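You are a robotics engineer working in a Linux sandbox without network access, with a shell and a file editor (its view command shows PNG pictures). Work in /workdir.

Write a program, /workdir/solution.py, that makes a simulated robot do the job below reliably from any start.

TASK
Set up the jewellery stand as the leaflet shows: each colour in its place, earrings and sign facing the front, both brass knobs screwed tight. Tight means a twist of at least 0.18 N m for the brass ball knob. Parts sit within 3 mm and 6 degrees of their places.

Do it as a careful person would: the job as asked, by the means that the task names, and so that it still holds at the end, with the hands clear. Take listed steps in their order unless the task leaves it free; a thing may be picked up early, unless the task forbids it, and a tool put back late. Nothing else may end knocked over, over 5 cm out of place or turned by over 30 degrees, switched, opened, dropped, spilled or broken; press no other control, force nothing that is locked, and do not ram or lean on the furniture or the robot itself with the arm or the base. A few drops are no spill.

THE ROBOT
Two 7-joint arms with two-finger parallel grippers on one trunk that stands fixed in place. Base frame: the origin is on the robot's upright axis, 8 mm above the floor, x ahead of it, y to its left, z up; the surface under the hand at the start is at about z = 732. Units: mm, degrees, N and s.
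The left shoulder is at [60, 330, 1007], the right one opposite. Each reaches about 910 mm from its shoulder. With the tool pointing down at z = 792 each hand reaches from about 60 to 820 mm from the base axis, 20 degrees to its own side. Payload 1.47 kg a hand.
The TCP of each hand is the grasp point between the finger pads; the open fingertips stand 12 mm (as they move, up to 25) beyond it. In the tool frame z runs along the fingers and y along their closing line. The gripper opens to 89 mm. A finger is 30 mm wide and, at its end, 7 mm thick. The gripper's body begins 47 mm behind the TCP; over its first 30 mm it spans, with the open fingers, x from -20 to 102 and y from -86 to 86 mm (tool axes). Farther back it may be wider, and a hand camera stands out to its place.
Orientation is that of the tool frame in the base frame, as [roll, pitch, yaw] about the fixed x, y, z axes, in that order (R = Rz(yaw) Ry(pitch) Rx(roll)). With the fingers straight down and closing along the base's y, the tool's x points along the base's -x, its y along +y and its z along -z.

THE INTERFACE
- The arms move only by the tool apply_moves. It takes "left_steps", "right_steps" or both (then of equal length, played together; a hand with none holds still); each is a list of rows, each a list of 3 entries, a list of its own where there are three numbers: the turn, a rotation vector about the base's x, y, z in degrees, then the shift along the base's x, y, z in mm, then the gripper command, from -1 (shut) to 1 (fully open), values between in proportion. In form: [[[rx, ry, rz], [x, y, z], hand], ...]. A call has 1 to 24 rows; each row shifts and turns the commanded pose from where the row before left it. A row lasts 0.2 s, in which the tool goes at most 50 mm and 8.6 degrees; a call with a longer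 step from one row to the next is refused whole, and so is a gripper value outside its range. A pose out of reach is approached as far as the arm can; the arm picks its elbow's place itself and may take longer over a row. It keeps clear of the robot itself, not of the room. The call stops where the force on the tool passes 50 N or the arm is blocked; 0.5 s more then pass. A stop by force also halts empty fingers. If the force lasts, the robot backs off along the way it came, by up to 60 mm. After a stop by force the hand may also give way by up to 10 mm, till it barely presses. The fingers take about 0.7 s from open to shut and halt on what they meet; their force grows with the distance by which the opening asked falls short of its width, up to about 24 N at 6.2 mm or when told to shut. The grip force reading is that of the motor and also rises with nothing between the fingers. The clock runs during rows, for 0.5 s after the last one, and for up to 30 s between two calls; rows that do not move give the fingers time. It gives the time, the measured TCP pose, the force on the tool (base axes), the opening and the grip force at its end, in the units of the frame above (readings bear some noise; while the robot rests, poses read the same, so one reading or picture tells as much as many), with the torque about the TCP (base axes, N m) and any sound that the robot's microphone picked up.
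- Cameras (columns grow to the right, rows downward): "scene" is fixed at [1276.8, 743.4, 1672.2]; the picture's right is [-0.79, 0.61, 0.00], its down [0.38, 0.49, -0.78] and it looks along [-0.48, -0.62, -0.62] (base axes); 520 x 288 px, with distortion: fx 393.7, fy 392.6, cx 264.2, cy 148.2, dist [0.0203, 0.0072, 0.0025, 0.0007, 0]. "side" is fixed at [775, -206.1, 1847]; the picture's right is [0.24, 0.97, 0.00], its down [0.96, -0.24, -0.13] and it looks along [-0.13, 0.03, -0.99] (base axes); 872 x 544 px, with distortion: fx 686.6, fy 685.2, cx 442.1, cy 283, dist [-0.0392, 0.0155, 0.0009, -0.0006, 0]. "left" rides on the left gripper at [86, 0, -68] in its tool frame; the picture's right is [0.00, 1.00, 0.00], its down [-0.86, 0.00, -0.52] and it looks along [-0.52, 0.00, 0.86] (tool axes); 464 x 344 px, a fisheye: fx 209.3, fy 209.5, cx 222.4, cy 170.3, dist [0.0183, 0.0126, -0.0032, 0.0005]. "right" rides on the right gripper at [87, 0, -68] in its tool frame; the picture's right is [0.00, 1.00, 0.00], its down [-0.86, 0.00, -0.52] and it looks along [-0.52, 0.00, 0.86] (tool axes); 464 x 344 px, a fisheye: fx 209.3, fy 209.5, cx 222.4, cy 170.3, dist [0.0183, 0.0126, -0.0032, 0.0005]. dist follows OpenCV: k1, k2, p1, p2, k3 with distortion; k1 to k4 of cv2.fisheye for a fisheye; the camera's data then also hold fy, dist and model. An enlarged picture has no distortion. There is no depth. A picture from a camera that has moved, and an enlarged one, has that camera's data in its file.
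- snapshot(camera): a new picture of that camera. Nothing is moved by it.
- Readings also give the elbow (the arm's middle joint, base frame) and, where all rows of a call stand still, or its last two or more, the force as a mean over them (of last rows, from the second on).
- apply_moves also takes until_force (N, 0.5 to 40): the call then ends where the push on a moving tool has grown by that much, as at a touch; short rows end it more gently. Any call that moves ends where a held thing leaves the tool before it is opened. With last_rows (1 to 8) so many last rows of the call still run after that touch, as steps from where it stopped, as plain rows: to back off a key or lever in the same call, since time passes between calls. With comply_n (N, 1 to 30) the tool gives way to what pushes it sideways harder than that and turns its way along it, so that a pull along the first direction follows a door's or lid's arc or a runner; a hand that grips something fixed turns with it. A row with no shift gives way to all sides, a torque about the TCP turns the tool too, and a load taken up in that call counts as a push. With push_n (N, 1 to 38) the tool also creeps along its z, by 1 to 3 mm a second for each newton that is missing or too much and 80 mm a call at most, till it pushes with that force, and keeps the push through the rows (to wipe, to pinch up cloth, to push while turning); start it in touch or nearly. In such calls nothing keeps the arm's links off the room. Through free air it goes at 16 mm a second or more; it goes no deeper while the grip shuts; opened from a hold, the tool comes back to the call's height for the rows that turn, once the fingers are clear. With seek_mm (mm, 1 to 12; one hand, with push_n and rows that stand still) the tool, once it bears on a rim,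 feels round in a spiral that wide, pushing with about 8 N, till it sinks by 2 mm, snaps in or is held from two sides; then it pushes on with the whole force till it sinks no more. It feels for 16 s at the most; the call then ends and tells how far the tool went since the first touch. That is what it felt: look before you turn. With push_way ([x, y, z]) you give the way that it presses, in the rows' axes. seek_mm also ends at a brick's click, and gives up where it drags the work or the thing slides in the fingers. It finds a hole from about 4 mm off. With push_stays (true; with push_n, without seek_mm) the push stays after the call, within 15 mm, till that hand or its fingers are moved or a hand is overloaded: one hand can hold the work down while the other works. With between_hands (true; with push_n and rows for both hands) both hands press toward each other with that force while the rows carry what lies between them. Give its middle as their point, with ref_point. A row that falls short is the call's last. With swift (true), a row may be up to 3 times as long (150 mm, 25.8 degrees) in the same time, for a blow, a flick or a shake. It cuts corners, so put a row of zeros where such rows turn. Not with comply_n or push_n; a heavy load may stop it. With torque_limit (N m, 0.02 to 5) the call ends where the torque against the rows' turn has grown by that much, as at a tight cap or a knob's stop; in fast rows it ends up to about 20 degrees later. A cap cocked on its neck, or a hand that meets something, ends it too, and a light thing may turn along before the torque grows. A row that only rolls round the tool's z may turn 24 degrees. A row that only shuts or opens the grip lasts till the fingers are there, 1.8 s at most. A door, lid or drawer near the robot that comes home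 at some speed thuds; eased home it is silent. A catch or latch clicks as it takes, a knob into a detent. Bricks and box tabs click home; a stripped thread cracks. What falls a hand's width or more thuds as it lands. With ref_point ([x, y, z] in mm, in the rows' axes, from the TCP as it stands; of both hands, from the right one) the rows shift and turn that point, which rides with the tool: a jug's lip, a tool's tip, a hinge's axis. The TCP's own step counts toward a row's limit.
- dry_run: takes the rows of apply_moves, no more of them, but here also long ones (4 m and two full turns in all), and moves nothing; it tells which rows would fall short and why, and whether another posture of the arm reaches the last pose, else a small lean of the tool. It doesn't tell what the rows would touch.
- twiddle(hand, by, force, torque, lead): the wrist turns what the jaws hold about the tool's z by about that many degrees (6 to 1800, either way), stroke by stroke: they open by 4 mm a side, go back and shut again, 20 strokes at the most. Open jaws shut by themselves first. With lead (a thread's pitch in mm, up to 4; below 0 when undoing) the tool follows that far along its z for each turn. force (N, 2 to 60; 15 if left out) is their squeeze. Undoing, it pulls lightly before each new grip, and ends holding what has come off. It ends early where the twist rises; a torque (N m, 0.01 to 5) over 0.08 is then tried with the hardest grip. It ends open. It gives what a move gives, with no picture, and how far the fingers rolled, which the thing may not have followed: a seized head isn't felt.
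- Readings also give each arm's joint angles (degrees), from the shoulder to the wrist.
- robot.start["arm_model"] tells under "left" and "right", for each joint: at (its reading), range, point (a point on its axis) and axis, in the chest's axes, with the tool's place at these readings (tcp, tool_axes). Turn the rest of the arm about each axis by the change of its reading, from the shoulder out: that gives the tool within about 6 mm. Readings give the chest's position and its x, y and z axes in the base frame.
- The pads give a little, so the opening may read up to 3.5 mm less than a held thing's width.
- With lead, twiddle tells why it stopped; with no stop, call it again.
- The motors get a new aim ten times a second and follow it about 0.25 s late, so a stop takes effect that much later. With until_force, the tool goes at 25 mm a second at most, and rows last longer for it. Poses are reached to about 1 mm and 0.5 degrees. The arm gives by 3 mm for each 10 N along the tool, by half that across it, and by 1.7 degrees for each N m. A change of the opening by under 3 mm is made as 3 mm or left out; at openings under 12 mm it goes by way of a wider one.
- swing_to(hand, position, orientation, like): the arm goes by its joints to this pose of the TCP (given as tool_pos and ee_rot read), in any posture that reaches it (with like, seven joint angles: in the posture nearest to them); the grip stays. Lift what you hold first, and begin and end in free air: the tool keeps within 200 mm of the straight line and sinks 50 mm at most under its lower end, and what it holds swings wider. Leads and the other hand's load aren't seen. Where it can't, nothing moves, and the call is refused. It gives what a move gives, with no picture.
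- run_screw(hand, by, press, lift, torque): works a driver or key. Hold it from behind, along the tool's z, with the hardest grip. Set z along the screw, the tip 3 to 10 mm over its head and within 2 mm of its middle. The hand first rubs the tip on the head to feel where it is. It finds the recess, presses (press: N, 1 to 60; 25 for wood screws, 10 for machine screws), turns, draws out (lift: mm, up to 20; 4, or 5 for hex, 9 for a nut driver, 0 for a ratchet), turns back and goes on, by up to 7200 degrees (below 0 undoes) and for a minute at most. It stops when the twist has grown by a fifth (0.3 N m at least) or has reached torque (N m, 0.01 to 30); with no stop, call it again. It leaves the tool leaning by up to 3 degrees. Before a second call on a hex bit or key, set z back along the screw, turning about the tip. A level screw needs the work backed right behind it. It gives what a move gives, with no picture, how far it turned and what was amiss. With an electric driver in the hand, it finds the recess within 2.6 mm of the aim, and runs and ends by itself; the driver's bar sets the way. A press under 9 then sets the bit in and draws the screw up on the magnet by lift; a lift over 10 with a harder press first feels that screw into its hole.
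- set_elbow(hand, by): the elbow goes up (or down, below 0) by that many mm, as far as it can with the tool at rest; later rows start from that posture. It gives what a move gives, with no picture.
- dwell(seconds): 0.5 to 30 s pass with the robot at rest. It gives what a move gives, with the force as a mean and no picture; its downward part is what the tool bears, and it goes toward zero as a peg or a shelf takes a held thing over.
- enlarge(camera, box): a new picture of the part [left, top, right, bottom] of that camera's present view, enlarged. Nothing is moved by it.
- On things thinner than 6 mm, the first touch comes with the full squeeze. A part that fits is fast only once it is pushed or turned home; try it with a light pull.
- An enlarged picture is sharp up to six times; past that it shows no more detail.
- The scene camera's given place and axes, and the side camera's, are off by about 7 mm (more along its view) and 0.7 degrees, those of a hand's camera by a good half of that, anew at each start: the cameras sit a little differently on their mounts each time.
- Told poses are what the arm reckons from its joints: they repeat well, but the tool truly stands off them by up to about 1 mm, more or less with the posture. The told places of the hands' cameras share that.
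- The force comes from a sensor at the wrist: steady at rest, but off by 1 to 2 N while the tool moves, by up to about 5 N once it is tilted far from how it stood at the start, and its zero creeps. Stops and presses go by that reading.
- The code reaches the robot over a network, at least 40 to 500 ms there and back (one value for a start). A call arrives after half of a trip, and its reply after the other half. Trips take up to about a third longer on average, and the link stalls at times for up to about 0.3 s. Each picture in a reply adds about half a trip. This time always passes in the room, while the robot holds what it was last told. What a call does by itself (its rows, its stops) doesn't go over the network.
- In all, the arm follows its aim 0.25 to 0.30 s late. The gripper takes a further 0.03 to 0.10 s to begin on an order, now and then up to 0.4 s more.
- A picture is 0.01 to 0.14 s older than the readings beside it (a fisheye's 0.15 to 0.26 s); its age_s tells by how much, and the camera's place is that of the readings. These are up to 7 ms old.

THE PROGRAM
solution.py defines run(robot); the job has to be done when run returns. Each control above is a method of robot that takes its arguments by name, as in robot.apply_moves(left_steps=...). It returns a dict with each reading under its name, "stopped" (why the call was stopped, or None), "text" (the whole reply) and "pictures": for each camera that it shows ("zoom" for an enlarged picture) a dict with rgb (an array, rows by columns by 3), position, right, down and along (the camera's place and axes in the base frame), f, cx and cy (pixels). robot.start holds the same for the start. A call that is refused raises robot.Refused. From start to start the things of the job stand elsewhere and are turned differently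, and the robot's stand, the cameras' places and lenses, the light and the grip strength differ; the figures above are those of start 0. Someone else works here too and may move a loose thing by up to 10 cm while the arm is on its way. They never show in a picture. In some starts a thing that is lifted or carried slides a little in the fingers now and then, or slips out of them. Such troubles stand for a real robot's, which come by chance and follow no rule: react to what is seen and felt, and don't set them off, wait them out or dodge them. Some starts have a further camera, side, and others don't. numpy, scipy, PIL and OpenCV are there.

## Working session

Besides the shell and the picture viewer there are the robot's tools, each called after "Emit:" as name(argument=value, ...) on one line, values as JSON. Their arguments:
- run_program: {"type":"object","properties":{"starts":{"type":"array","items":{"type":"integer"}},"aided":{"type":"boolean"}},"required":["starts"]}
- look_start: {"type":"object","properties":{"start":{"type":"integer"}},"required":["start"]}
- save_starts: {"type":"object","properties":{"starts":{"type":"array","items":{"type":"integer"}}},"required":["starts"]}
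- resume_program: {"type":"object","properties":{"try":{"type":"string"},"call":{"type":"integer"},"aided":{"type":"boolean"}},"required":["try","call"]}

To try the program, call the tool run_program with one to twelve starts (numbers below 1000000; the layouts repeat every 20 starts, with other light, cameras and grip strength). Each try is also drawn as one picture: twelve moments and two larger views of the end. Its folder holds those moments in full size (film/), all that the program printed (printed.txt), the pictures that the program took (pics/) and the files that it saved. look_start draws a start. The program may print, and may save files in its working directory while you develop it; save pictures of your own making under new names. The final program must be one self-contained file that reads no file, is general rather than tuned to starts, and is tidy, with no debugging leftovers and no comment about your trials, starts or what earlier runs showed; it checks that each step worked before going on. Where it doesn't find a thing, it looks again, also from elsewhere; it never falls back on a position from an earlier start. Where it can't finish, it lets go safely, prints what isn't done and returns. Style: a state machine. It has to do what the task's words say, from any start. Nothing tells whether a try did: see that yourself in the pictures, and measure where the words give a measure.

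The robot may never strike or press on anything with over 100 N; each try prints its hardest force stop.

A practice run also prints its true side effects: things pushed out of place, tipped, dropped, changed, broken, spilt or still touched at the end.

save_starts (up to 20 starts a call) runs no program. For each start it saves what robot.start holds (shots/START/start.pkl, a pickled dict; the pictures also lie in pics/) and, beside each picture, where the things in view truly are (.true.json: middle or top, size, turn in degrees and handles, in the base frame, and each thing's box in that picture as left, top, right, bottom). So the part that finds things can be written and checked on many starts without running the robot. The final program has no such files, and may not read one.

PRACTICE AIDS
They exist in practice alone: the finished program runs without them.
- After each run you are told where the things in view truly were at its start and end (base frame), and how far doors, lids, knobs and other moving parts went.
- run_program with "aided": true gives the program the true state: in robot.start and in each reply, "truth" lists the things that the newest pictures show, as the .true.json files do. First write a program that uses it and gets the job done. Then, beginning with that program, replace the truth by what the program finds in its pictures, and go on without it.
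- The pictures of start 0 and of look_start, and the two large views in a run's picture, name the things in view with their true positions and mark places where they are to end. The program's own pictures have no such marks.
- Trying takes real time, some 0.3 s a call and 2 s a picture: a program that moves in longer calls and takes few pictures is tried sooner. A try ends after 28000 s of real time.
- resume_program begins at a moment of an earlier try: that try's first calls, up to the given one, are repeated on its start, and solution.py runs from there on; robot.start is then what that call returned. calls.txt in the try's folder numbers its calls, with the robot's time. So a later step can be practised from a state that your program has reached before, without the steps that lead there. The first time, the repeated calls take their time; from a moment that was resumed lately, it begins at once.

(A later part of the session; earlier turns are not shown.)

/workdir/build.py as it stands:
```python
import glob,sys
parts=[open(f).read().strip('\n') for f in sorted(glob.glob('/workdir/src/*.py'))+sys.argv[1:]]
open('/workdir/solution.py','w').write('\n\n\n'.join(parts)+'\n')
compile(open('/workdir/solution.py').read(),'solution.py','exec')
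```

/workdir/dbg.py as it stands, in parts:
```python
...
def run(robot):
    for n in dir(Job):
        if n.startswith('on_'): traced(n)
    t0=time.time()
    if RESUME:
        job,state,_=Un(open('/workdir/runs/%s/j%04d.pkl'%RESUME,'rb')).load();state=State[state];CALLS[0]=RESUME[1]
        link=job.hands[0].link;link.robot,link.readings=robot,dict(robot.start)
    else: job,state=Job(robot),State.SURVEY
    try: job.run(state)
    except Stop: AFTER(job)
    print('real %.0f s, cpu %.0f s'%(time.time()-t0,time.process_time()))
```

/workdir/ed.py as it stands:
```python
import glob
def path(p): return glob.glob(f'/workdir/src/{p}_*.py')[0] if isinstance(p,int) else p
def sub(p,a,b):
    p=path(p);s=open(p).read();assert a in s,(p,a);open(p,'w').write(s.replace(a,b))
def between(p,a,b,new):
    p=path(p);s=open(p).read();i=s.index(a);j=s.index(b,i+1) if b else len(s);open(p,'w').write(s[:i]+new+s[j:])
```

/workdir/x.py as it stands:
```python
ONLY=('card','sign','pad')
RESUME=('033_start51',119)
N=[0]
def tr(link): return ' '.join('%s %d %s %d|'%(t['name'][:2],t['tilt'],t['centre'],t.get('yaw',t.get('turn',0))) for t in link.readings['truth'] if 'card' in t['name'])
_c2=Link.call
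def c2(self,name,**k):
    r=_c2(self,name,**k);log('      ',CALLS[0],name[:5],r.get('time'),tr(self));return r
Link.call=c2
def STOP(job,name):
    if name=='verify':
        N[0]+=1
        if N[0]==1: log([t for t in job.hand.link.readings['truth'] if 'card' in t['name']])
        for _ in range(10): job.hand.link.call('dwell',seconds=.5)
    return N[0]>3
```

```bash
cd /workdir && sed -n '/locate_pad0/,/verify_sign/p' runs/033_start42/log.txt | grep -v "fit " | cut -c1-150; export OMP_NUM_THREADS=1 OPENBLAS_NUM_THREADS=1; python3 m19.py card,pad,sign,ring,cone,knob,post,bridge 025_start26 025_start45 025_start50 026_start42 026_start47 026_start51 026_start56 028_start42 028_start47 028_start51 028_start56 033_start42 033_start47 033_start51 033_start56
```

```text
160 locate_pad0 green pad [794.7 222.8 770.6] tilt 0 [ 0.4 -0.2 -1.2] 3s
160 plan_pad0 left cost 1.4  [550.7 263.3 743.7] lean 13/13 tilt 0 56 56 4s
166 grasp_pad0 39.9 26.3 [ 0.  -0.1 -0.3] 0s
   regrip False [ 0.1 -0.6 -0.6 -0.5 -0.  -0.1] sup 0.80
170 set_down_pad0 0s
177 locate_pad0 green pad [550.1 263.  754.6] tilt 0 [-0.6 -0.3  0. ] 3s
177 plan_pad0 right cost 8.6  [ 516.9 -495.9  743.7] lean 43/43 tilt 0 56 56 2s
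185 grasp_pad0 40.5 26.9 [ 0.1  0.3 -0.1] 0s
   regrip True [ 2.4 -1.1  0.3  0.3 13.4  0.5] sup 0.73
190 align_pad0 0s
   regrip True [ -2.7   0.5  -0.3  -0.2 -10.   -0.3] sup 0.61
193 align_pad0 0s
   regrip False [ 0.3  0.2  0.3 -0.   0.1 -0.1] sup 0.60
   call 197 apply_moves stopped in row 7 (right hand): the force on the tool changed by as much as was asked; the commanded pose now lies on the row's
197 set_down_pad0 0s
204 locate_pad0 green pad [ 516.9 -495.3  754.6] tilt 0 [0.  0.6 0. ] 4s
204 plan_pad0 right cost 1.3  goal lean 13/13 tilt 0 56 56 0s
211 grasp_pad0 39.9 26.9 [-0.1  0.3  0. ] 0s
   regrip False [ 0.2 -0.2 -1.   0.3 -0.   0.1] sup 0.82
   press [-0.3  0.7 -5.3] [-1.4 -0.2  7. ]
216 seat_pad0 RELEASE [-0.3 -0.1  1.9  0.4  0.1  0.3] [-1.4 -0.2  7. ] 0s
219 verify_pad0 True [-0.1 -0.4  0.5] [-0.3  0.   0.4] top -0.1 [('pink', 6), ('blue', 0), ('yell', 6)] 0s
224 locate_pad1 purple pad [798.2 307.6 770.6] tilt 0 [-0.3  0.4  0. ] 3s
224 plan_pad1 left cost 1.3  [550.9 263.7 743.7] lean 13/13 tilt 0 56 56 3s
230 grasp_pad1 39.9 26.8 [ 0.1 -0.4 -0.4] 0s
   regrip False [-0.1 -0.6 -0.6 -0.1 -0.1 -0.3] sup 0.81
   call 234 apply_moves stopped in row 7 (left hand): the force on the tool changed by as much as was asked; the commanded pose now lies on the row's 
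234 set_down_pad1 0s
241 locate_pad1 purple pad [550.6 264.2 754.6] tilt 0 [-0.4  0.5  0. ] 3s
241 plan_pad1 right cost 8.7  [ 514.8 -535.5  743.7] lean 43/43 tilt 0 56 56 2s
248 grasp_pad1 39.9 26.1 [ 0.4  0.4 -0.3] 0s
   regrip False [-0.8  0.2 -0.9 -0.3  0.2 -0.1] sup 0.56
254 set_down_pad1 0s
261 locate_pad1 purple pad [ 515.8 -535.1  754.6] tilt 0 [1.  0.4 0. ] 3s
261 plan_pad1 right cost 1.9  goal lean 13/13 tilt 0 56 56 0s
268 grasp_pad1 39.9 26.7 [0.1 0.  0.1] 0s
   regrip False [ 0.1 -0.1 -0.7 -0.2  0.   0. ] sup 0.84
   press [ 0.7  0.  -5.1] [-2.2 -0.1  7. ]
273 seat_pad1 RELEASE [ 0.3  0.3  1.4 -0.1  0.4  0.1] [-2.2 -0.1  7. ] 0s
276 verify_pad1 True [-0.   0.2  1. ] [-0.2 -0.1  0.1] top -0.1 [('pink', 6), ('blue', 0), ('yell', 6)] 0s
281 locate_pad2 orange pad [790.8 137.9 770.6] tilt 0 [-0.2  1.  -0. ] 3s
281 plan_pad2 left cost 1.9  [550.8 263.6 743.7] lean 13/13 tilt 0 56 56 3s
287 grasp_pad2 39.9 27.0 [ 0.  -0.4 -0.6] 0s
   regrip False [-0.1 -0.4 -0.6 -0.5 -0.1 -0.2] sup 0.78
291 set_down_pad2 0s
298 locate_pad2 orange pad [550.9 263.1 754.6] tilt 0 [ 0.1 -0.5  0. ] 3s
298 plan_pad2 right cost 8.7  [ 516.9 -495.6  743.7] lean 43/43 tilt 0 56 56 2s
305 grasp_pad2 39.9 26.8 [ 0.1  0.1 -0.1] 0s
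   regrip False [-0.9 -0.3 -1.   0.1  0.2 -0. ] sup 0.59
311 set_down_pad2 0s
318 locate_pad2 orange pad [ 516.8 -495.3  754.6] tilt 0 [-0.   0.4  0. ] 4s
318 plan_pad2 right cost 3.4  goal lean 19/19 tilt 0 56 56 0s
325 grasp_pad2 39.9 27.1 [0.3 0.  0.1] 0s
   regrip False [ 0.6 -0.2 -0.7 -0.3  0.1 -0.3] sup 0.87
   press [-1.5  0.6 -6.2] [-0.4  0.5  4.9]
330 seat_pad2 RELEASE [-1.  -0.4  0.9 -0.6 -0.2 -0. ] [-0.4  0.5  4.9] 0s
333 verify_pad2 True [-0.4 -1.   1.1] [-0.7 -0.8  0. ] top -0.6 [('pink', 6), ('blue', 0), ('yell', 6)] 0s
338 locate_sign0 black sign [720.  310.9 774.7] tilt 1 [-0.2 -0.2  0. ] 1s
338 plan_sign0 left cost 7.2  goal lean 25/25 tilt 0 74 74 0s
344 grasp_sign0 57.9 26.8 [-0.3 -0.4 -0.6] 0s
   regrip False [-0.5 -0.3 -0.1  0.5 -0.3  0.3] sup 0.84
   press [ -0.6   0.1 -15.6] [ 0.6 -1.4  4.9]
349 seat_sign0 RELEASE [-0.   0.4 -1.1 -0.1 -0.6 -0. ] [ 0.6 -1.4  4.9] 0s
352 verify_sign0 False [-2.4  0.  -1.3] [-0.1 -5.5 -0. ] top -4.9 [('pink', 6), ('blue', 0), ('yell', 6)] 0s
card 45 464 False [ 0.2 -0.   0.1 -0.2  0.  -0.3] old [ 0.3 -0.1 -0.  -0.2 -1.3 -0.3] sup 0.91 lean -7
card 42 138 False [ 0.2 -0.  -0.1 -0.2  0.2  0.4] old [ 0.2  0.4  0.  -0.2  0.4 -0.7] sup 0.77 lean 7
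card 42 181 True [-4.3 -0.1 -2.7 -0.4 -6.2  0.4] old [ 2.5 -0.4 -1.5 -0.7 -0.3  0.4] sup 0.84 lean -31
card 47 52 True [-4.1 -0.1  0.3 -0.2 -1.6 -0.3] old [-3.3 -0.2  1.6 -0.1 -0.1 -0.3] sup 0.82 lean -25
card 47 91 True [ 6.   0.1 -1.   0.  -0.3  0.2] old [7.3 0.4 0.  0.  1.6 0.2] sup 0.85 lean 0
card 51 53 True [-5.5 -0.1  0.4 -0.4 -0.7  0.3] old [ -5.7  -0.   -3.2  -0.5 -17.4   0.7] sup 0.80 lean -37
card 51 135 True [ 4.3  0.2  1.9 -0.3  0.1 -0.6] old [-0.   0.6 -0.  -0.4  0.4 -0.6] sup 0.82 lean 37
card 51 297 True [ 3.  -0.2 -4.6 -0.3  1.1  0. ] old [ 0.2  0.1  0.  -0.8  1.9  0.4] sup 0.84 lean 13
card 51 332 False [ 0.  -0.   3.1  0.1  1.9 -0. ] old [1.2 0.2 0.1 0.  1.1 0.1] sup 0.92 lean 7
card 51 353 True [ 4.3  0.1  0.3 -0.2  0.8  0.4] old [ 5.2 -0.1  0.  -0.1  1.9  0.5] sup 0.87 lean 0
card 51 389 True [ 3.2  0.   1.9 -0.3  0.6  0.1] old [ 2.3  0.4  0.  -0.3  1.1  0.2] sup 0.91 lean -0
card 51 426 True [-6.5  0.1 -1.  -0.1 -8.6  0.3] old [ -8.    0.1  -3.1  -0.1 -14.    0.4] sup 0.91 lean -31
card 51 681 False [-0.9 -0.1  2.4  0.3  1.8 -0.4] old [ 0.2 -0.  -0.   0.3  1.  -0.3] sup 0.89 lean -0
card 51 770 True [ 3.1  0.   5.3 -0.2  0.6  0.1] old [ 1.   0.6  0.  -0.2 -0.5  0.2] sup 0.90 lean -0
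card 51 800 True [-0.2  0.   3.5  0.3  1.5  0.1] old [1.3 0.  0.2 0.3 0.6 0.2] sup 0.91 lean 7
card 56 52 True [ 4.9 -0.2 -0.8 -0.2  0.   0.3] old [ 3.2 -0.7 -0.7 -0.2  1.1  0.3] sup 0.86 lean -13
card 56 119 False [-0.  -0.1  0.   0.1 -0.1  0.3] old [ 0.2  0.8 -0.  -0.  -0.1 -1.4] sup 0.90 lean -0
card 56 136 True [ 0.6 -0.2 -3.   0.1 -2.5  0.3] old [-0.9  0.1 -0.   0.  -1.6  0.5] sup 0.86 lean 0
card 56 53 True [ 2.1  0.5 -4.3 -0.3 -2.6 -1. ] old [-16.7   0.1  -7.4  -0.  -29.4   0.1] sup 0.88 lean 7
card 56 80 True [ 6.1 -0.2  3.1  0.   9.1  0.2] old [-16.7  -0.3  -7.7   0.1 -28.3  -0.1] sup 0.79 lean 7
card 56 240 False [-0.4 -0.3  0.   0.3 -0.3  0.4] old [-17.2   0.4  -8.9  -0.  -29.6   0.2] sup 0.70 lean 7
card 56 302 True [-1.3 -0.1 -6.9 -0.5 -6.5  0. ] old [-16.    0.2  -6.3  -0.5 -23.6  -0. ] sup 0.61 lean -0
card 56 339 False [-1.8  0.6  1.8 -0.3  3.7  0.2] old [-5.6 -1.  -3.1  0.5 -8.3 -0.5] sup 0.71 lean 37
card 56 83 False [-0.5 -0.   0.  -0.1 -0.2  0.3] old [-0.8  0.3  1.  -0.2 -0.1  0.4] sup 0.90 lean -0
pad 45 505 False [ 0.3  0.2 -0.2 -0.8 -0.  -0.1] old [  4.    0.   -1.8  -0.3 -14.5   0.3] sup 0.86 lean 19
pad 45 527 False [ 0.2  0.2 -0.1 -1.2  0.  -0.3] old [  3.8   0.   -2.   -0.6 -14.5   0.2] sup 0.86 lean 19
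pad 45 567 False [ 0.3 -0.  -0.3  0.1 -0.1  0.2] old [-0.   0.3 -0.   0.9 -1.7  0.9] sup 0.86 lean 19
pad 42 309 False [-0.2  0.1 -1.  -0.4 -0.  -0.1] old [-0.9 -0.6 -0.2 -0.2 -1.5 -0. ] sup 0.80 lean 13
pad 42 330 True [ 7.   0.1 -9.8  0.   2.6  0.1] old [ 0.6 -0.1  1.  -0.2  7.5 -0.1] sup 0.61 lean -43
pad 42 351 False [ 0.5 -0.1 -0.7  0.3 -0.1  0.4] old [-0.3 -0.2 -0.1 -0.3 -1.4 -0. ] sup 0.81 lean 13
pad 42 370 False [-0.1  0.  -1.  -0.3 -0.   0.7] old [-0.7 -0.5 -0.2 -0.5 -1.6  0.2] sup 0.80 lean 13
pad 42 390 True [ 1.2 -0.2 -3.2 -0.   0.4  0.3] old [ 0.7 -0.2  1.1 -0.3  7.6  0.1] sup 0.58 lean -43
pad 42 430 False [ 0.   0.  -0.8  0.  -0.1 -0.2] old [-0.1 -0.7 -0.   0.6 -1.3  0.2] sup 0.80 lean 13
pad 42 466 False [ 0.6  0.1 -0.8 -0.2  0.1 -0.2] old [-0.1  0.2 -0.  -1.3 -0.8 -1. ] sup 0.87 lean 19
pad 47 215 False [-0.6 -0.1  1.4  0.5 -3.9  0.4] old [ 0.8 -0.4  0.5  1.8 -4.   1.2] sup 0.85 lean 31
pad 51 452 False [ 1.4  0.  -1.6  0.   0.3  0.1] old [ 0.2  0.4  0.1  0.  -1.1  0.3] sup 0.76 lean 19
pad 51 490 False [ 0.5  0.1 -0.5 -0.5  0.1 -0.1] old [0.2 0.2 0.1 1.3 0.2 1.1] sup 0.77 lean 19
pad 56 216 False [ 1.1  0.  -0.4 -0.2  0.  -0.2] old [ 0.6  0.5  0.3 -2.6  0.5 -1.7] sup 0.81 lean 25
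pad 56 235 False [ 0.4 -0.1 -0.8  0.2 -0.   0.2] old [-0.5  0.  -0.1  0.2 -1.5  0.2] sup 0.79 lean 13
pad 56 254 False [ 0.6 -0.  -0.8 -0.1 -0.1 -0.2] old [ 0.1  0.4  0.  -0.9 -1.3 -0.4] sup 0.70 lean 7
pad 42 189 False [-0.1 -0.3 -1.9 -0.4 -0.8 -0.2] old [ 2.4 -1.1  0.3  0.3 13.4  0.5] sup 0.63 lean -43
pad 42 309 False [-0.1 -0.2 -0.1 -0.1  3.6 -0.2] old [-0.9 -0.3 -1.   0.1  0.2 -0. ] sup 0.64 lean -43
pad 56 178 False [ 0.6  0.  -0.9 -0.3 -0.1 -0.1] old [ 0.3 -0.1 -0.8  1.3 -0.1  0.3] sup 0.71 lean 7
sign 47 337 True [ 3.5 -0.3 -3.7  0.3  1.6 -0.6] old [-0.2 -0.1 -0.1  0.  -0.3  0.1] sup 0.91 lean 19
sign 51 510 True [ 3.7 -0.9  1.8  1.8  3.8  0.6] old [2.8 0.2 1.  0.4 2.  0.1] sup 0.87 lean 19
sign 51 528 False [-1.   0.7  2.2 -1.6  0.5  0. ] old [12.3  0.6 -7.1 -1.5 27.5 -0. ] sup 0.62 lean -0
sign 51 633 False [-1.4  0.4  2.1 -0.9  2.   0. ] old [  9.9   1.3 -16.6   0.1  -1.7  -0.5] sup 0.71 lean 13
sign 56 273 False [ 0.8 -0.3 -1.7  1.2 -0.7 -1. ] old [ 14.8  -0.5  -3.7   1.  -11.1  -1.1] sup 0.67 lean -7
sign 56 449 True [15.5  0.7 -1.4  0.2 21.5 -0.9] old [13.2  1.1  1.6 -0.2  1.5 -0.4] sup 0.76 lean 7
ring 26 88 True [ 0.1 -0.  -0.6 -0.2  9.4 -0. ] old [-0.1 -0.  -0.  -0.2  9.2 -0. ] sup 0.89 lean 7
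cone 45 250 False [ 0.5 -0.1 -0.4 -0.6  0.2 -0. ] old [-0.2 -0.6  0.  -0.6  1.3 -0. ] sup 0.70 lean 0
cone 45 269 False [ 0.3  0.   0.3  0.1 -0.2 -0.4] old [-0.7  0.   0.7  0.1  0.1 -0.5] sup 0.66 lean -43
cone 45 307 False [ 0.4  0.4  0.4  0.1 -0.2 -0.9] old [ 0.9  0.3 -0.8  0.2 -0.9 -1.1] sup 0.55 lean -43
post 26 133 False [-0.5 -0.1  1.6  0.4  0.1 -0.1] old [ 0.4 -0.4  0.1  0.7 -0.1 -1.2] sup 0.69 lean 17
post 45 70 False [-0.1  0.1  0.2 -0.4 -0.1  0. ] old [-3.1  0.3  2.  -0.7 -0.6 -0.2] sup 0.84 lean 0
post 50 70 False [-0.4 -0.1 -0.2  0.3 -0.   0.3] old [-0.4  0.6  0.   0.3 -0.   1.9] sup 0.82 lean 0
bridge 26 279 True [-2.   0.8 12.4  0.2 -9.9  0.9] old [-2.4  1.  12.4  0.2 -9.7  0.9] sup 0.70 lean 7
bridge 26 315 False [-0.3 -0.2 -0.9 -0.1 -1.1 -0.1] old [-1.2 -0.3 -0.1 -0.  -0.   0.3] sup 0.55 lean 7
195
```

```bash
cd /workdir && cat > /tmp/e.py <<'EOF'
from ed import *
sub('dbg.py','''    print('real %.0f s''','''    T=job.hands[0].link.readings.get('truth')
    if T: print('tilts',' '.join('%s%d'%(t['name'].split()[-1][:2],t.get('tilt',0)) for t in T if t.get('tilt',0)>0))
    print('real %.0f s''')
EOF
PYTHONPATH=. python3 /tmp/e.py; : > x.py; python3 build.py dbg.py x.py; df -h /workdir | tail -1; du -sh runs
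```

```text
/dev/vda        252G   35G   47G  43% /
33G	runs
```

Emit:
run_program(starts=[60,61,62,63,64,65,66,67], aided=true)

```text
start 60: the program ran to its end; ended at 1610 s after 752 calls; force stops 0; side effects: none; picture: runs/035_start60/film.png
truly, at the start (base frame, mm): cream display plinth middle [666.0, -88.0, 758.0], turned 88.0 degrees; square brass post middle [579.0, -564.0, 804.0], turned 88.0 degrees; square brass post middle [581.0, -504.0, 804.0], turned 88.0 degrees; walnut bridge middle [711.0, -453.0, 776.0], turned 88.0 degrees; grey ring cone middle [517.0, -538.0, 772.0], turned -50.0 degrees; wide gold ring middle [648.0, 195.0, 766.0], turned 88.0 degrees; pink earring card middle [590.0, 333.0, 783.0], turned 88.0 degrees; green brooch pad middle [724.0, 241.0, 773.0], turned 88.0 degrees; grey ring cone middle [653.0, -263.0, 772.0], turned -92.0 degrees; wide red ring middle [650.0, 247.0, 766.0], turned 88.0 degrees; blue earring card middle [584.0, 157.0, 783.0], turned 88.0 degrees; purple brooch pad middle [727.0, 326.0, 773.0], turned 88.0 degrees; grey ring cone middle [491.0, -395.0, 756.0], turned 37.0 degrees; wide teal ring middle [632.0, 96.0, 750.0], turned 16.0 degrees; yellow earring card middle [587.0, 245.0, 783.0], turned 88.0 degrees; orange brooch pad middle [721.0, 156.0, 773.0], turned 88.0 degrees
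truly, at the end (base frame, mm): cream display plinth middle [666.0, -88.0, 758.0], turned 88.0 degrees; square brass post middle [605.0, 37.0, 810.0], turned 87.0 degrees; square brass post middle [596.0, -207.0, 810.0], turned 86.0 degrees; walnut bridge middle [602.0, -86.0, 848.0], turned -92.0 degrees; grey ring cone middle [602.0, -86.0, 871.0], turned -8.0 degrees; wide gold ring middle [600.0, -147.0, 869.0], turned 49.0 degrees; pink earring card middle [664.0, -163.0, 789.0], turned 88.0 degrees; green brooch pad middle [722.0, -200.0, 775.0], turned 88.0 degrees; grey ring cone middle [604.0, -23.0, 871.0], turned -145.0 degrees; wide red ring middle [602.0, -86.0, 869.0], turned 65.0 degrees; blue earring card middle [667.0, -88.0, 789.0], turned 88.0 degrees; purple brooch pad middle [725.0, -130.0, 775.0], turned 88.0 degrees; grey ring cone middle [600.0, -147.0, 871.0], turned 114.0 degrees; wide teal ring middle [604.0, -24.0, 869.0], turned 67.0 degrees; yellow earring card middle [668.0, -13.0, 789.0], turned 88.0 degrees; orange brooch pad middle [727.0, -59.0, 775.0], turned 88.0 degrees
knob 2: tightened with 0.28 N m
knob 1: tightened with 0.31 N m
card 2: the blue card has slipped out of the fingers
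card 3: the yellow card has slipped out of the fingers
pad 2: the purple pad has slipped out of the fingers
The stand is set up.
tilts ca1 ca1
real 2053 s, cpu 214 s

start 61: the program ran to its end; ended at 1539 s after 698 calls; force stops 0; side effects: none; picture: runs/035_start61/film.png
truly, at the start (base frame, mm): cream display plinth middle [709.0, 45.0, 746.0], turned 101.0 degrees; square brass post middle [718.0, -400.0, 793.0], turned 98.0 degrees; square brass post middle [709.0, -341.0, 793.0], turned 98.0 degrees; walnut bridge middle [829.0, -268.0, 764.0], turned 98.0 degrees; grey ring cone middle [795.0, -442.0, 761.0], turned 161.0 degrees; wide gold ring middle [656.0, 339.0, 755.0], turned 98.0 degrees; pink earring card middle [574.0, 464.0, 771.0], turned 98.0 degrees; green brooch pad middle [722.0, 397.0, 762.0], turned 98.0 degrees; grey ring cone middle [603.0, -321.0, 745.0], turned -78.0 degrees; wide red ring middle [656.0, 378.0, 755.0], turned 32.0 degrees; blue earring card middle [599.0, 290.0, 771.0], turned 98.0 degrees; purple brooch pad middle [710.0, 481.0, 762.0], turned 98.0 degrees; grey ring cone middle [635.0, -224.0, 761.0], turned -97.0 degrees; wide teal ring middle [650.0, 236.0, 746.0], turned 1.0 degrees; yellow earring card middle [587.0, 377.0, 771.0], turned 98.0 degrees; orange brooch pad middle [734.0, 313.0, 762.0], turned 98.0 degrees
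truly, at the end (base frame, mm): cream display plinth middle [709.0, 45.0, 746.0], turned 101.0 degrees; square brass post middle [667.0, -87.0, 799.0], turned 98.0 degrees; square brass post middle [622.0, 153.0, 799.0], turned 99.0 degrees; walnut bridge middle [645.0, 34.0, 836.0], turned -79.0 degrees; grey ring cone middle [645.0, 34.0, 860.0], turned -101.0 degrees; wide gold ring middle [657.0, -27.0, 858.0], turned 2.0 degrees; pink earring card middle [723.0, -29.0, 777.0], turned 101.0 degrees; green brooch pad middle [788.0, -52.0, 764.0], turned 101.0 degrees; grey ring cone middle [657.0, -27.0, 860.0], turned 176.0 degrees; wide red ring middle [645.0, 34.0, 858.0], turned -5.0 degrees; blue earring card middle [710.0, 45.0, 777.0], turned 101.0 degrees; purple brooch pad middle [776.0, 17.0, 764.0], turned -169.0 degrees; grey ring cone middle [633.0, 95.0, 860.0], turned -64.0 degrees; wide teal ring middle [633.0, 95.0, 858.0], turned -162.0 degrees; yellow earring card middle [696.0, 120.0, 777.0], turned 101.0 degrees; orange brooch pad middle [762.0, 86.0, 764.0], turned 100.0 degrees
clearing away the gold knob: the gold knob is no longer where it was
knob 2: tightened with 0.33 N m
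knob 1: tightened with 0.31 N m
The stand is set up.
tilts ca1 ca1
real 1962 s, cpu 209 s

start 62: the program ran to its end; ended at 1885 s after 869 calls; force stops 0; side effects: none; picture: runs/035_start62/film.png
truly, at the start (base frame, mm): cream display plinth middle [734.0, -105.0, 750.0], turned 88.0 degrees; square brass post middle [639.0, -594.0, 797.0], turned 76.0 degrees; square brass post middle [653.0, -535.0, 797.0], turned 76.0 degrees; walnut bridge middle [791.0, -512.0, 768.0], turned 76.0 degrees; grey ring cone middle [591.0, -394.0, 748.0], turned -139.0 degrees; wide gold ring middle [719.0, 178.0, 758.0], turned 88.0 degrees; pink earring card middle [662.0, 317.0, 775.0], turned 88.0 degrees; green brooch pad middle [795.0, 223.0, 766.0], turned 88.0 degrees; grey ring cone middle [583.0, -494.0, 765.0], turned 179.0 degrees; wide red ring middle [707.0, 219.0, 758.0], turned 91.0 degrees; blue earring card middle [654.0, 141.0, 775.0], turned 88.0 degrees; purple brooch pad middle [798.0, 308.0, 766.0], turned 88.0 degrees; grey ring cone middle [651.0, -296.0, 765.0], turned 12.0 degrees; wide teal ring middle [698.0, 115.0, 758.0], turned 131.0 degrees; yellow earring card middle [658.0, 229.0, 775.0], turned 88.0 degrees; orange brooch pad middle [791.0, 138.0, 766.0], turned 88.0 degrees
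truly, at the end (base frame, mm): cream display plinth middle [735.0, -105.0, 750.0], turned 88.0 degrees; square brass post middle [674.0, 20.0, 803.0], turned 85.0 degrees; square brass post middle [663.0, -224.0, 803.0], turned 85.0 degrees; walnut bridge middle [668.0, -103.0, 840.0], turned -93.0 degrees; grey ring cone middle [665.0, -164.0, 864.0], turned -110.0 degrees; wide gold ring middle [666.0, -164.0, 861.0], turned 107.0 degrees; pink earring card middle [731.0, -180.0, 781.0], turned 88.0 degrees; green brooch pad middle [790.0, -217.0, 768.0], turned -92.0 degrees; grey ring cone middle [668.0, -102.0, 864.0], turned -134.0 degrees; wide red ring middle [668.0, -103.0, 861.0], turned 46.0 degrees; blue earring card middle [734.0, -105.0, 781.0], turned 88.0 degrees; purple brooch pad middle [793.0, -147.0, 768.0], turned -3.0 degrees; grey ring cone middle [671.0, -40.0, 864.0], turned -1.0 degrees; wide teal ring middle [671.0, -40.0, 861.0], turned 119.0 degrees; yellow earring card middle [738.0, -29.0, 781.0], turned 88.0 degrees; orange brooch pad middle [796.0, -77.0, 768.0], turned 178.0 degrees
knob 2: tightened with 0.32 N m
knob 1: tightened with 0.37 N m
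card 1: no grip takes the pink card to its place for now
pad 2: the fingers have not shut on the purple pad
pad 2: no grip takes the purple pad to its place for now
The stand is set up.
tilts 
real 2323 s, cpu 257 s

start 63: the program ran to its end; ended at 1698 s after 719 calls; force stops 0; side effects: none; picture: runs/035_start63/film.png
truly, at the start (base frame, mm): cream display plinth middle [702.0, 24.0, 747.0], turned 104.0 degrees; square brass post middle [772.0, -417.0, 794.0], turned 104.0 degrees; square brass post middle [758.0, -359.0, 794.0], turned 104.0 degrees; walnut bridge middle [870.0, -274.0, 765.0], turned 104.0 degrees; grey ring cone middle [660.0, -327.0, 746.0], turned -65.0 degrees; wide gold ring middle [633.0, 319.0, 756.0], turned 102.0 degrees; pink earring card middle [543.0, 438.0, 772.0], turned 102.0 degrees; green brooch pad middle [695.0, 381.0, 763.0], turned 102.0 degrees; grey ring cone middle [725.0, -444.0, 762.0], turned 143.0 degrees; wide red ring middle [636.0, 379.0, 756.0], turned 154.0 degrees; blue earring card middle [580.0, 266.0, 772.0], turned 102.0 degrees; purple brooch pad middle [709.0, 449.0, 763.0], turned -137.0 degrees; grey ring cone middle [717.0, -193.0, 769.0], turned 104.0 degrees; wide teal ring middle [644.0, 268.0, 756.0], turned 102.0 degrees; yellow earring card middle [561.0, 352.0, 772.0], turned 102.0 degrees; orange brooch pad middle [713.0, 298.0, 763.0], turned 102.0 degrees
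truly, at the end (base frame, mm): cream display plinth middle [702.0, 24.0, 747.0], turned 104.0 degrees; square brass post middle [610.0, 127.0, 800.0], turned 101.0 degrees; square brass post middle [667.0, -110.0, 800.0], turned 101.0 degrees; walnut bridge middle [639.0, 8.0, 837.0], turned -77.0 degrees; grey ring cone middle [653.0, -52.0, 861.0], turned -165.0 degrees; wide gold ring middle [653.0, -52.0, 859.0], turned 73.0 degrees; pink earring card middle [720.0, -49.0, 778.0], turned 104.0 degrees; green brooch pad middle [787.0, -69.0, 765.0], turned -166.0 degrees; grey ring cone middle [639.0, 8.0, 861.0], turned 157.0 degrees; wide red ring middle [639.0, 7.0, 859.0], turned 114.0 degrees; blue earring card middle [703.0, 24.0, 778.0], turned 104.0 degrees; purple brooch pad middle [770.0, -1.0, 765.0], turned -166.0 degrees; grey ring cone middle [625.0, 69.0, 861.0], turned 118.0 degrees; wide teal ring middle [625.0, 69.0, 859.0], turned 77.0 degrees; yellow earring card middle [685.0, 97.0, 778.0], turned 104.0 degrees; orange brooch pad middle [753.0, 67.0, 765.0], turned 104.0 degrees
knob 2: tightened with 0.37 N m
knob 1: tightened with 0.37 N m
The stand is set up.
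tilts ca1 ca2
real 2093 s, cpu 187 s

start 64: the program ran to its end; ended at 1467 s after 690 calls; force stops 0; side effects: none; picture: runs/035_start64/film.png
truly, at the start (base frame, mm): cream display plinth middle [668.0, -72.0, 751.0], turned 96.0 degrees; square brass post middle [657.0, -521.0, 798.0], turned 96.0 degrees; square brass post middle [651.0, -462.0, 798.0], turned 96.0 degrees; walnut bridge middle [773.0, -393.0, 769.0], turned 96.0 degrees; grey ring cone middle [588.0, -390.0, 766.0], turned 3.0 degrees; wide gold ring middle [633.0, 212.0, 760.0], turned 96.0 degrees; pink earring card middle [557.0, 341.0, 776.0], turned 96.0 degrees; green brooch pad middle [702.0, 267.0, 767.0], turned 96.0 degrees; grey ring cone middle [638.0, -347.0, 773.0], turned 96.0 degrees; wide red ring middle [614.0, 275.0, 760.0], turned 171.0 degrees; blue earring card middle [575.0, 165.0, 776.0], turned 96.0 degrees; purple brooch pad middle [700.0, 325.0, 767.0], turned -66.0 degrees; grey ring cone middle [542.0, -276.0, 750.0], turned -95.0 degrees; wide teal ring middle [620.0, 152.0, 760.0], turned -67.0 degrees; yellow earring card middle [566.0, 253.0, 776.0], turned 96.0 degrees; orange brooch pad middle [710.0, 182.0, 767.0], turned 96.0 degrees
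truly, at the end (base frame, mm): cream display plinth middle [668.0, -72.0, 751.0], turned 96.0 degrees; square brass post middle [590.0, 43.0, 804.0], turned 94.0 degrees; square brass post middle [614.0, -200.0, 804.0], turned 93.0 degrees; walnut bridge middle [603.0, -78.0, 841.0], turned 96.0 degrees; grey ring cone middle [598.0, -16.0, 865.0], turned 33.0 degrees; wide gold ring middle [609.0, -140.0, 863.0], turned 69.0 degrees; pink earring card middle [675.0, -147.0, 782.0], turned 96.0 degrees; green brooch pad middle [739.0, -175.0, 769.0], turned -174.0 degrees; grey ring cone middle [604.0, -78.0, 865.0], turned 117.0 degrees; wide red ring middle [604.0, -78.0, 863.0], turned 97.0 degrees; blue earring card middle [668.0, -71.0, 782.0], turned 96.0 degrees; purple brooch pad middle [732.0, -105.0, 769.0], turned -84.0 degrees; grey ring cone middle [609.0, -139.0, 865.0], turned -146.0 degrees; wide teal ring middle [598.0, -16.0, 863.0], turned -87.0 degrees; yellow earring card middle [661.0, 3.0, 782.0], turned 96.0 degrees; orange brooch pad middle [724.0, -36.0, 769.0], turned 96.0 degrees
knob 2: the gold knob is no longer where it was
knob 2: tightened with 0.26 N m
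knob 1: tightened with 0.33 N m
pad 2: the purple pad does not go into its place
The stand is set up.
tilts ca1 ca1
real 1910 s, cpu 186 s

start 65: the program ran to its end; ended at 1564 s after 716 calls; force stops 0; side effects: none; picture: runs/035_start65/film.png
truly, at the start (base frame, mm): cream display plinth middle [654.0, -16.0, 746.0], turned 82.0 degrees; square brass post middle [595.0, -472.0, 792.0], turned 90.0 degrees; square brass post middle [595.0, -412.0, 792.0], turned 90.0 degrees; walnut bridge middle [724.0, -357.0, 764.0], turned 90.0 degrees; grey ring cone middle [612.0, -563.0, 744.0], turned 178.0 degrees; wide gold ring middle [671.0, 277.0, 754.0], turned 86.0 degrees; pink earring card middle [619.0, 418.0, 771.0], turned 86.0 degrees; green brooch pad middle [744.0, 339.0, 761.0], turned -176.0 degrees; grey ring cone middle [510.0, -449.0, 744.0], turned -103.0 degrees; wide red ring middle [675.0, 329.0, 754.0], turned 86.0 degrees; blue earring card middle [606.0, 242.0, 771.0], turned 86.0 degrees; purple brooch pad middle [756.0, 404.0, 761.0], turned 86.0 degrees; grey ring cone middle [523.0, -262.0, 760.0], turned 42.0 degrees; wide teal ring middle [667.0, 225.0, 754.0], turned 86.0 degrees; yellow earring card middle [613.0, 330.0, 771.0], turned 86.0 degrees; orange brooch pad middle [742.0, 235.0, 761.0], turned 86.0 degrees
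truly, at the end (base frame, mm): cream display plinth middle [654.0, -16.0, 746.0], turned 82.0 degrees; square brass post middle [605.0, 114.0, 798.0], turned 170.0 degrees; square brass post middle [572.0, -128.0, 798.0], turned 80.0 degrees; walnut bridge middle [590.0, -7.0, 836.0], turned -98.0 degrees; grey ring cone middle [590.0, -6.0, 859.0], turned 89.0 degrees; wide gold ring middle [581.0, -68.0, 857.0], turned 82.0 degrees; pink earring card middle [644.0, -90.0, 777.0], turned 82.0 degrees; green brooch pad middle [699.0, -132.0, 763.0], turned -98.0 degrees; grey ring cone middle [582.0, -68.0, 859.0], turned -101.0 degrees; wide red ring middle [591.0, -7.0, 857.0], turned 46.0 degrees; blue earring card middle [655.0, -16.0, 777.0], turned 82.0 degrees; purple brooch pad middle [708.0, -63.0, 763.0], turned 82.0 degrees; grey ring cone middle [599.0, 55.0, 859.0], turned 73.0 degrees; wide teal ring middle [599.0, 55.0, 857.0], turned 74.0 degrees; yellow earring card middle [664.0, 59.0, 777.0], turned 82.0 degrees; orange brooch pad middle [718.0, 6.0, 763.0], turned 82.0 degrees
knob 2: tightened with 0.31 N m
knob 1: tightened with 0.32 N m
pad 1: the green pad is no longer where it was
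The stand is set up.
tilts ca2 ca1
real 1997 s, cpu 279 s

start 66: the program ran to its end; ended at 1958 s after 894 calls; force stops 0; side effects: none; picture: runs/035_start66/film.png
truly, at the start (base frame, mm): cream display plinth middle [744.0, 31.0, 761.0], turned 99.0 degrees; square brass post middle [735.0, -466.0, 807.0], turned 98.0 degrees; square brass post middle [726.0, -407.0, 807.0], turned 98.0 degrees; walnut bridge middle [846.0, -334.0, 779.0], turned 98.0 degrees; grey ring cone middle [637.0, -392.0, 759.0], turned -61.0 degrees; wide gold ring middle [670.0, 305.0, 769.0], turned 99.0 degrees; pink earring card middle [586.0, 429.0, 786.0], turned 99.0 degrees; green brooch pad middle [735.0, 364.0, 776.0], turned 99.0 degrees; grey ring cone middle [699.0, -155.0, 759.0], turned 62.0 degrees; wide red ring middle [662.0, 356.0, 769.0], turned 99.0 degrees; blue earring card middle [615.0, 255.0, 786.0], turned 99.0 degrees; purple brooch pad middle [758.0, 436.0, 776.0], turned 16.0 degrees; grey ring cone middle [610.0, -274.0, 759.0], turned -83.0 degrees; wide teal ring middle [674.0, 207.0, 760.0], turned 37.0 degrees; yellow earring card middle [600.0, 342.0, 786.0], turned 99.0 degrees; orange brooch pad middle [749.0, 280.0, 776.0], turned 99.0 degrees
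truly, at the end (base frame, mm): cream display plinth middle [744.0, 31.0, 761.0], turned 99.0 degrees; square brass post middle [698.0, -100.0, 813.0], turned 97.0 degrees; square brass post middle [659.0, 140.0, 813.0], turned 97.0 degrees; walnut bridge middle [678.0, 20.0, 851.0], turned -81.0 degrees; grey ring cone middle [688.0, -41.0, 874.0], turned 138.0 degrees; wide gold ring middle [688.0, -41.0, 872.0], turned 98.0 degrees; pink earring card middle [756.0, -44.0, 792.0], turned 99.0 degrees; green brooch pad middle [820.0, -68.0, 778.0], turned 99.0 degrees; grey ring cone middle [668.0, 81.0, 874.0], turned -55.0 degrees; wide red ring middle [679.0, 19.0, 872.0], turned 77.0 degrees; blue earring card middle [744.0, 30.0, 792.0], turned 99.0 degrees; purple brooch pad middle [809.0, 1.0, 778.0], turned 9.0 degrees; grey ring cone middle [678.0, 20.0, 874.0], turned 54.0 degrees; wide teal ring middle [669.0, 82.0, 872.0], turned 49.0 degrees; yellow earring card middle [732.0, 105.0, 792.0], turned 99.0 degrees; orange brooch pad middle [798.0, 70.0, 778.0], turned 100.0 degrees
knob 2: tightened with 0.30 N m
knob 1: the knob turns without getting tight
knob 1: tightened with 0.29 N m
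The stand is set up.
tilts ca1
real 2418 s, cpu 264 s

start 67: the program ran to its end; ended at 1333 s after 647 calls; force stops 0; side effects: none; picture: runs/035_start67/film.png
truly, at the start (base frame, mm): cream display plinth middle [687.0, -4.0, 755.0], turned 87.0 degrees; square brass post middle [641.0, -459.0, 802.0], turned 91.0 degrees; square brass post middle [640.0, -399.0, 802.0], turned 91.0 degrees; walnut bridge middle [768.0, -342.0, 773.0], turned 91.0 degrees; grey ring cone middle [639.0, -339.0, 777.0], turned 91.0 degrees; wide gold ring middle [681.0, 284.0, 763.0], turned 91.0 degrees; pink earring card middle [616.0, 419.0, 780.0], turned 91.0 degrees; green brooch pad middle [755.0, 333.0, 771.0], turned 91.0 degrees; grey ring cone middle [589.0, -395.0, 770.0], turned 95.0 degrees; wide red ring middle [680.0, 336.0, 763.0], turned 91.0 degrees; blue earring card middle [619.0, 243.0, 780.0], turned 91.0 degrees; purple brooch pad middle [753.0, 418.0, 771.0], turned 91.0 degrees; grey ring cone middle [685.0, -549.0, 753.0], turned -125.0 degrees; wide teal ring middle [667.0, 231.0, 763.0], turned -17.0 degrees; yellow earring card middle [618.0, 331.0, 780.0], turned 91.0 degrees; orange brooch pad middle [756.0, 248.0, 771.0], turned 91.0 degrees
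truly, at the end (base frame, mm): cream display plinth middle [687.0, -4.0, 755.0], turned 87.0 degrees; square brass post middle [615.0, -123.0, 808.0], turned 85.0 degrees; square brass post middle [627.0, 121.0, 808.0], turned 85.0 degrees; walnut bridge middle [622.0, 0.0, 845.0], turned -93.0 degrees; grey ring cone middle [625.0, 62.0, 869.0], turned 133.0 degrees; wide gold ring middle [620.0, -62.0, 866.0], turned 64.0 degrees; pink earring card middle [683.0, -79.0, 786.0], turned 87.0 degrees; green brooch pad middle [741.0, -117.0, 773.0], turned 87.0 degrees; grey ring cone middle [622.0, 0.0, 869.0], turned 118.0 degrees; wide red ring middle [621.0, 1.0, 866.0], turned 54.0 degrees; blue earring card middle [688.0, -4.0, 786.0], turned 87.0 degrees; purple brooch pad middle [745.0, -47.0, 773.0], turned 87.0 degrees; grey ring cone middle [620.0, -62.0, 869.0], turned -30.0 degrees; wide teal ring middle [624.0, 63.0, 866.0], turned -34.0 degrees; yellow earring card middle [691.0, 71.0, 786.0], turned 87.0 degrees; orange brooch pad middle [748.0, 23.0, 773.0], turned 87.0 degrees
knob 2: tightened with 0.32 N m
knob 1: tightened with 0.28 N m
ring 1: no grip takes the gold ring to its place for now
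The stand is set up.
tilts ca2 ca1
real 1761 s, cpu 162 s
```

```bash
cd /workdir; cp -r src src_035; df -h /workdir | tail -1; du -sh runs/035_start60 runs/035_start60/pics runs/035_start60/film; ls -la runs/035_start60/j0[37]0*; for r in runs/0[01]* runs/02[0-4]* runs/027* ; do rm -f $r/j*.pkl; done; df -h /workdir | tail -1; for s in 60 61 62 63 64 65 66 67; do echo == $s; sed -n '/inspect/,$p' runs/035_start$s/log.txt | grep -E "nudge|verify|stopped" | grep -v "fit " | sed -E -e "s/[(',)]//g" -e 's/ \[.*\] lean/ lean/' -e 's/ w [0-9.]+//' -e 's/\[pink.*//' | cut -c1-100 | paste - - ; done
```

```text
/dev/vda        252G   59G   23G  73% /
3.0G	runs/035_start60
-rw-r--r-- 1 agent agent 12546867 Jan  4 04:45 runs/035_start60/j0301.pkl
-rw-r--r-- 1 agent agent 12546867 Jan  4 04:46 runs/035_start60/j0302.pkl
-rw-r--r-- 1 agent agent 13672536 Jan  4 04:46 runs/035_start60/j0304.pkl
-rw-r--r-- 1 agent agent 12546921 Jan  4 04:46 runs/035_start60/j0306.pkl
-rw-r--r-- 1 agent agent 12546922 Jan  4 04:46 runs/035_start60/j0308.pkl
-rw-r--r-- 1 agent agent 13193239 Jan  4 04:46 runs/035_start60/j0309.pkl
-rw-r--r-- 1 agent agent 13182932 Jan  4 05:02 runs/035_start60/j0700.pkl
-rw-r--r-- 1 agent agent 13829209 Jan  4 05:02 runs/035_start60/j0705.pkl
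/dev/vda        252G   55G   27G  67% /
== 60
699 nudge_card0 right lean 7 from 5.9 balance 0.3 3s	700 verify_card0 True lean 1.4 
721 nudge_card1 right lean 21 from 6.0 balance -0.3 4s	722 verify_card1 True lean 2.0 
745 nudge_card2 left lean 14 from 7.2 balance -0.6 3s	746 verify_card2 True lean -0.2 
== 61
646 nudge_card0 left lean 28 from -6.3 balance 0.2 6s	647 verify_card0 True lean 0.7 
667 nudge_card1 left lean 21 from 6.2 balance -0.3 3s	668 verify_card1 True lean 1.7 
682 nudge_card2 left lean 7 from -6.3 balance 0.2 1s	683 verify_card2 True lean 1.6 
696 nudge_sign0 left lean 7 from -5.0 balance -0.2 1s	697 verify_sign0 True lean 0.5 
== 62
848 nudge_card2 right lean 28 from 6.0 balance -0.1 4s	849 verify_card2 True lean 1.1 
866 nudge_sign0 right lean 28 from -5.0 balance -0.1 1s	867 verify_sign0 True lean 0.6 
== 63
670 nudge_card0 left lean 28 from -6.5 balance -0.4 4s	671 verify_card0 True lean 0.9 
691 nudge_card1 left lean 14 from 5.7 balance 0.2 3s	692 verify_card1 True lean 2.4 
712 nudge_card2 left lean 7 from 5.8 balance 0.2 2s	713 verify_card2 True lean 0.7 
== 64
623 nudge_card0 right lean 7 from -6.4 balance 0.3 1s	624 verify_card0 True lean 1.1 
642 nudge_card2 left lean 7 from -6.5 balance 0.8 1s	643 verify_card2 True lean 1.1 
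656 nudge_sign0 left lean 14 from -5.1 balance 0.4 1s	657 verify_sign0 False lean -6.0 
664 nudge_sign0 left lean 14 from -5.0 balance 2.0 1s	665 verify_sign0 False lean -6.0 
672 nudge_sign0 left lean 14 from -4.7 balance 1.5 1s	673 verify_sign0 False lean -5.6 
680 nudge_sign0 left lean 14 from -4.5 balance 2.7 1s	681 verify_sign0 False lean -5.6 
688 nudge_sign0 left lean 14 from -4.3 balance 3.3 1s	689 verify_sign0 True lean 0.8 
== 65
665 nudge_card0 right lean 7 from 6.3 balance 0.2 3s	666 verify_card0 True lean 1.3 
686 nudge_card1 right lean 14 from 6.1 balance -0.4 4s	687 verify_card1 True lean 2.3 
709 nudge_card2 left lean 7 from 5.8 balance -0.1 3s	710 verify_card2 True lean 1.6 
== 66
852 nudge_card0 left lean 42 from 5.8 balance 0.2 7s	853 verify_card0 True lean 1.7 
873 nudge_card1 left lean 28 from 5.7 balance 0.3 2s	874 verify_card1 True lean 0.4 
887 nudge_card2 left lean 28 from -6.3 balance -0.2 1s	888 verify_card2 True lean 0.7 
== 67
577 nudge_card0 right lean 7 from -6.2 balance 0.1 1s	578 verify_card0 True lean 1.0 
599 nudge_card1 right lean 21 from 6.2 balance -0.3 3s	600 verify_card1 False lean 3.2 
616 nudge_card1 right lean 21 from 3.2 balance -1.8 3s	617 verify_card1 True lean 2.5 
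640 nudge_card2 left lean 14 from 6.8 balance -0.1 2s	641 verify_card2 True lean 1.5 
```

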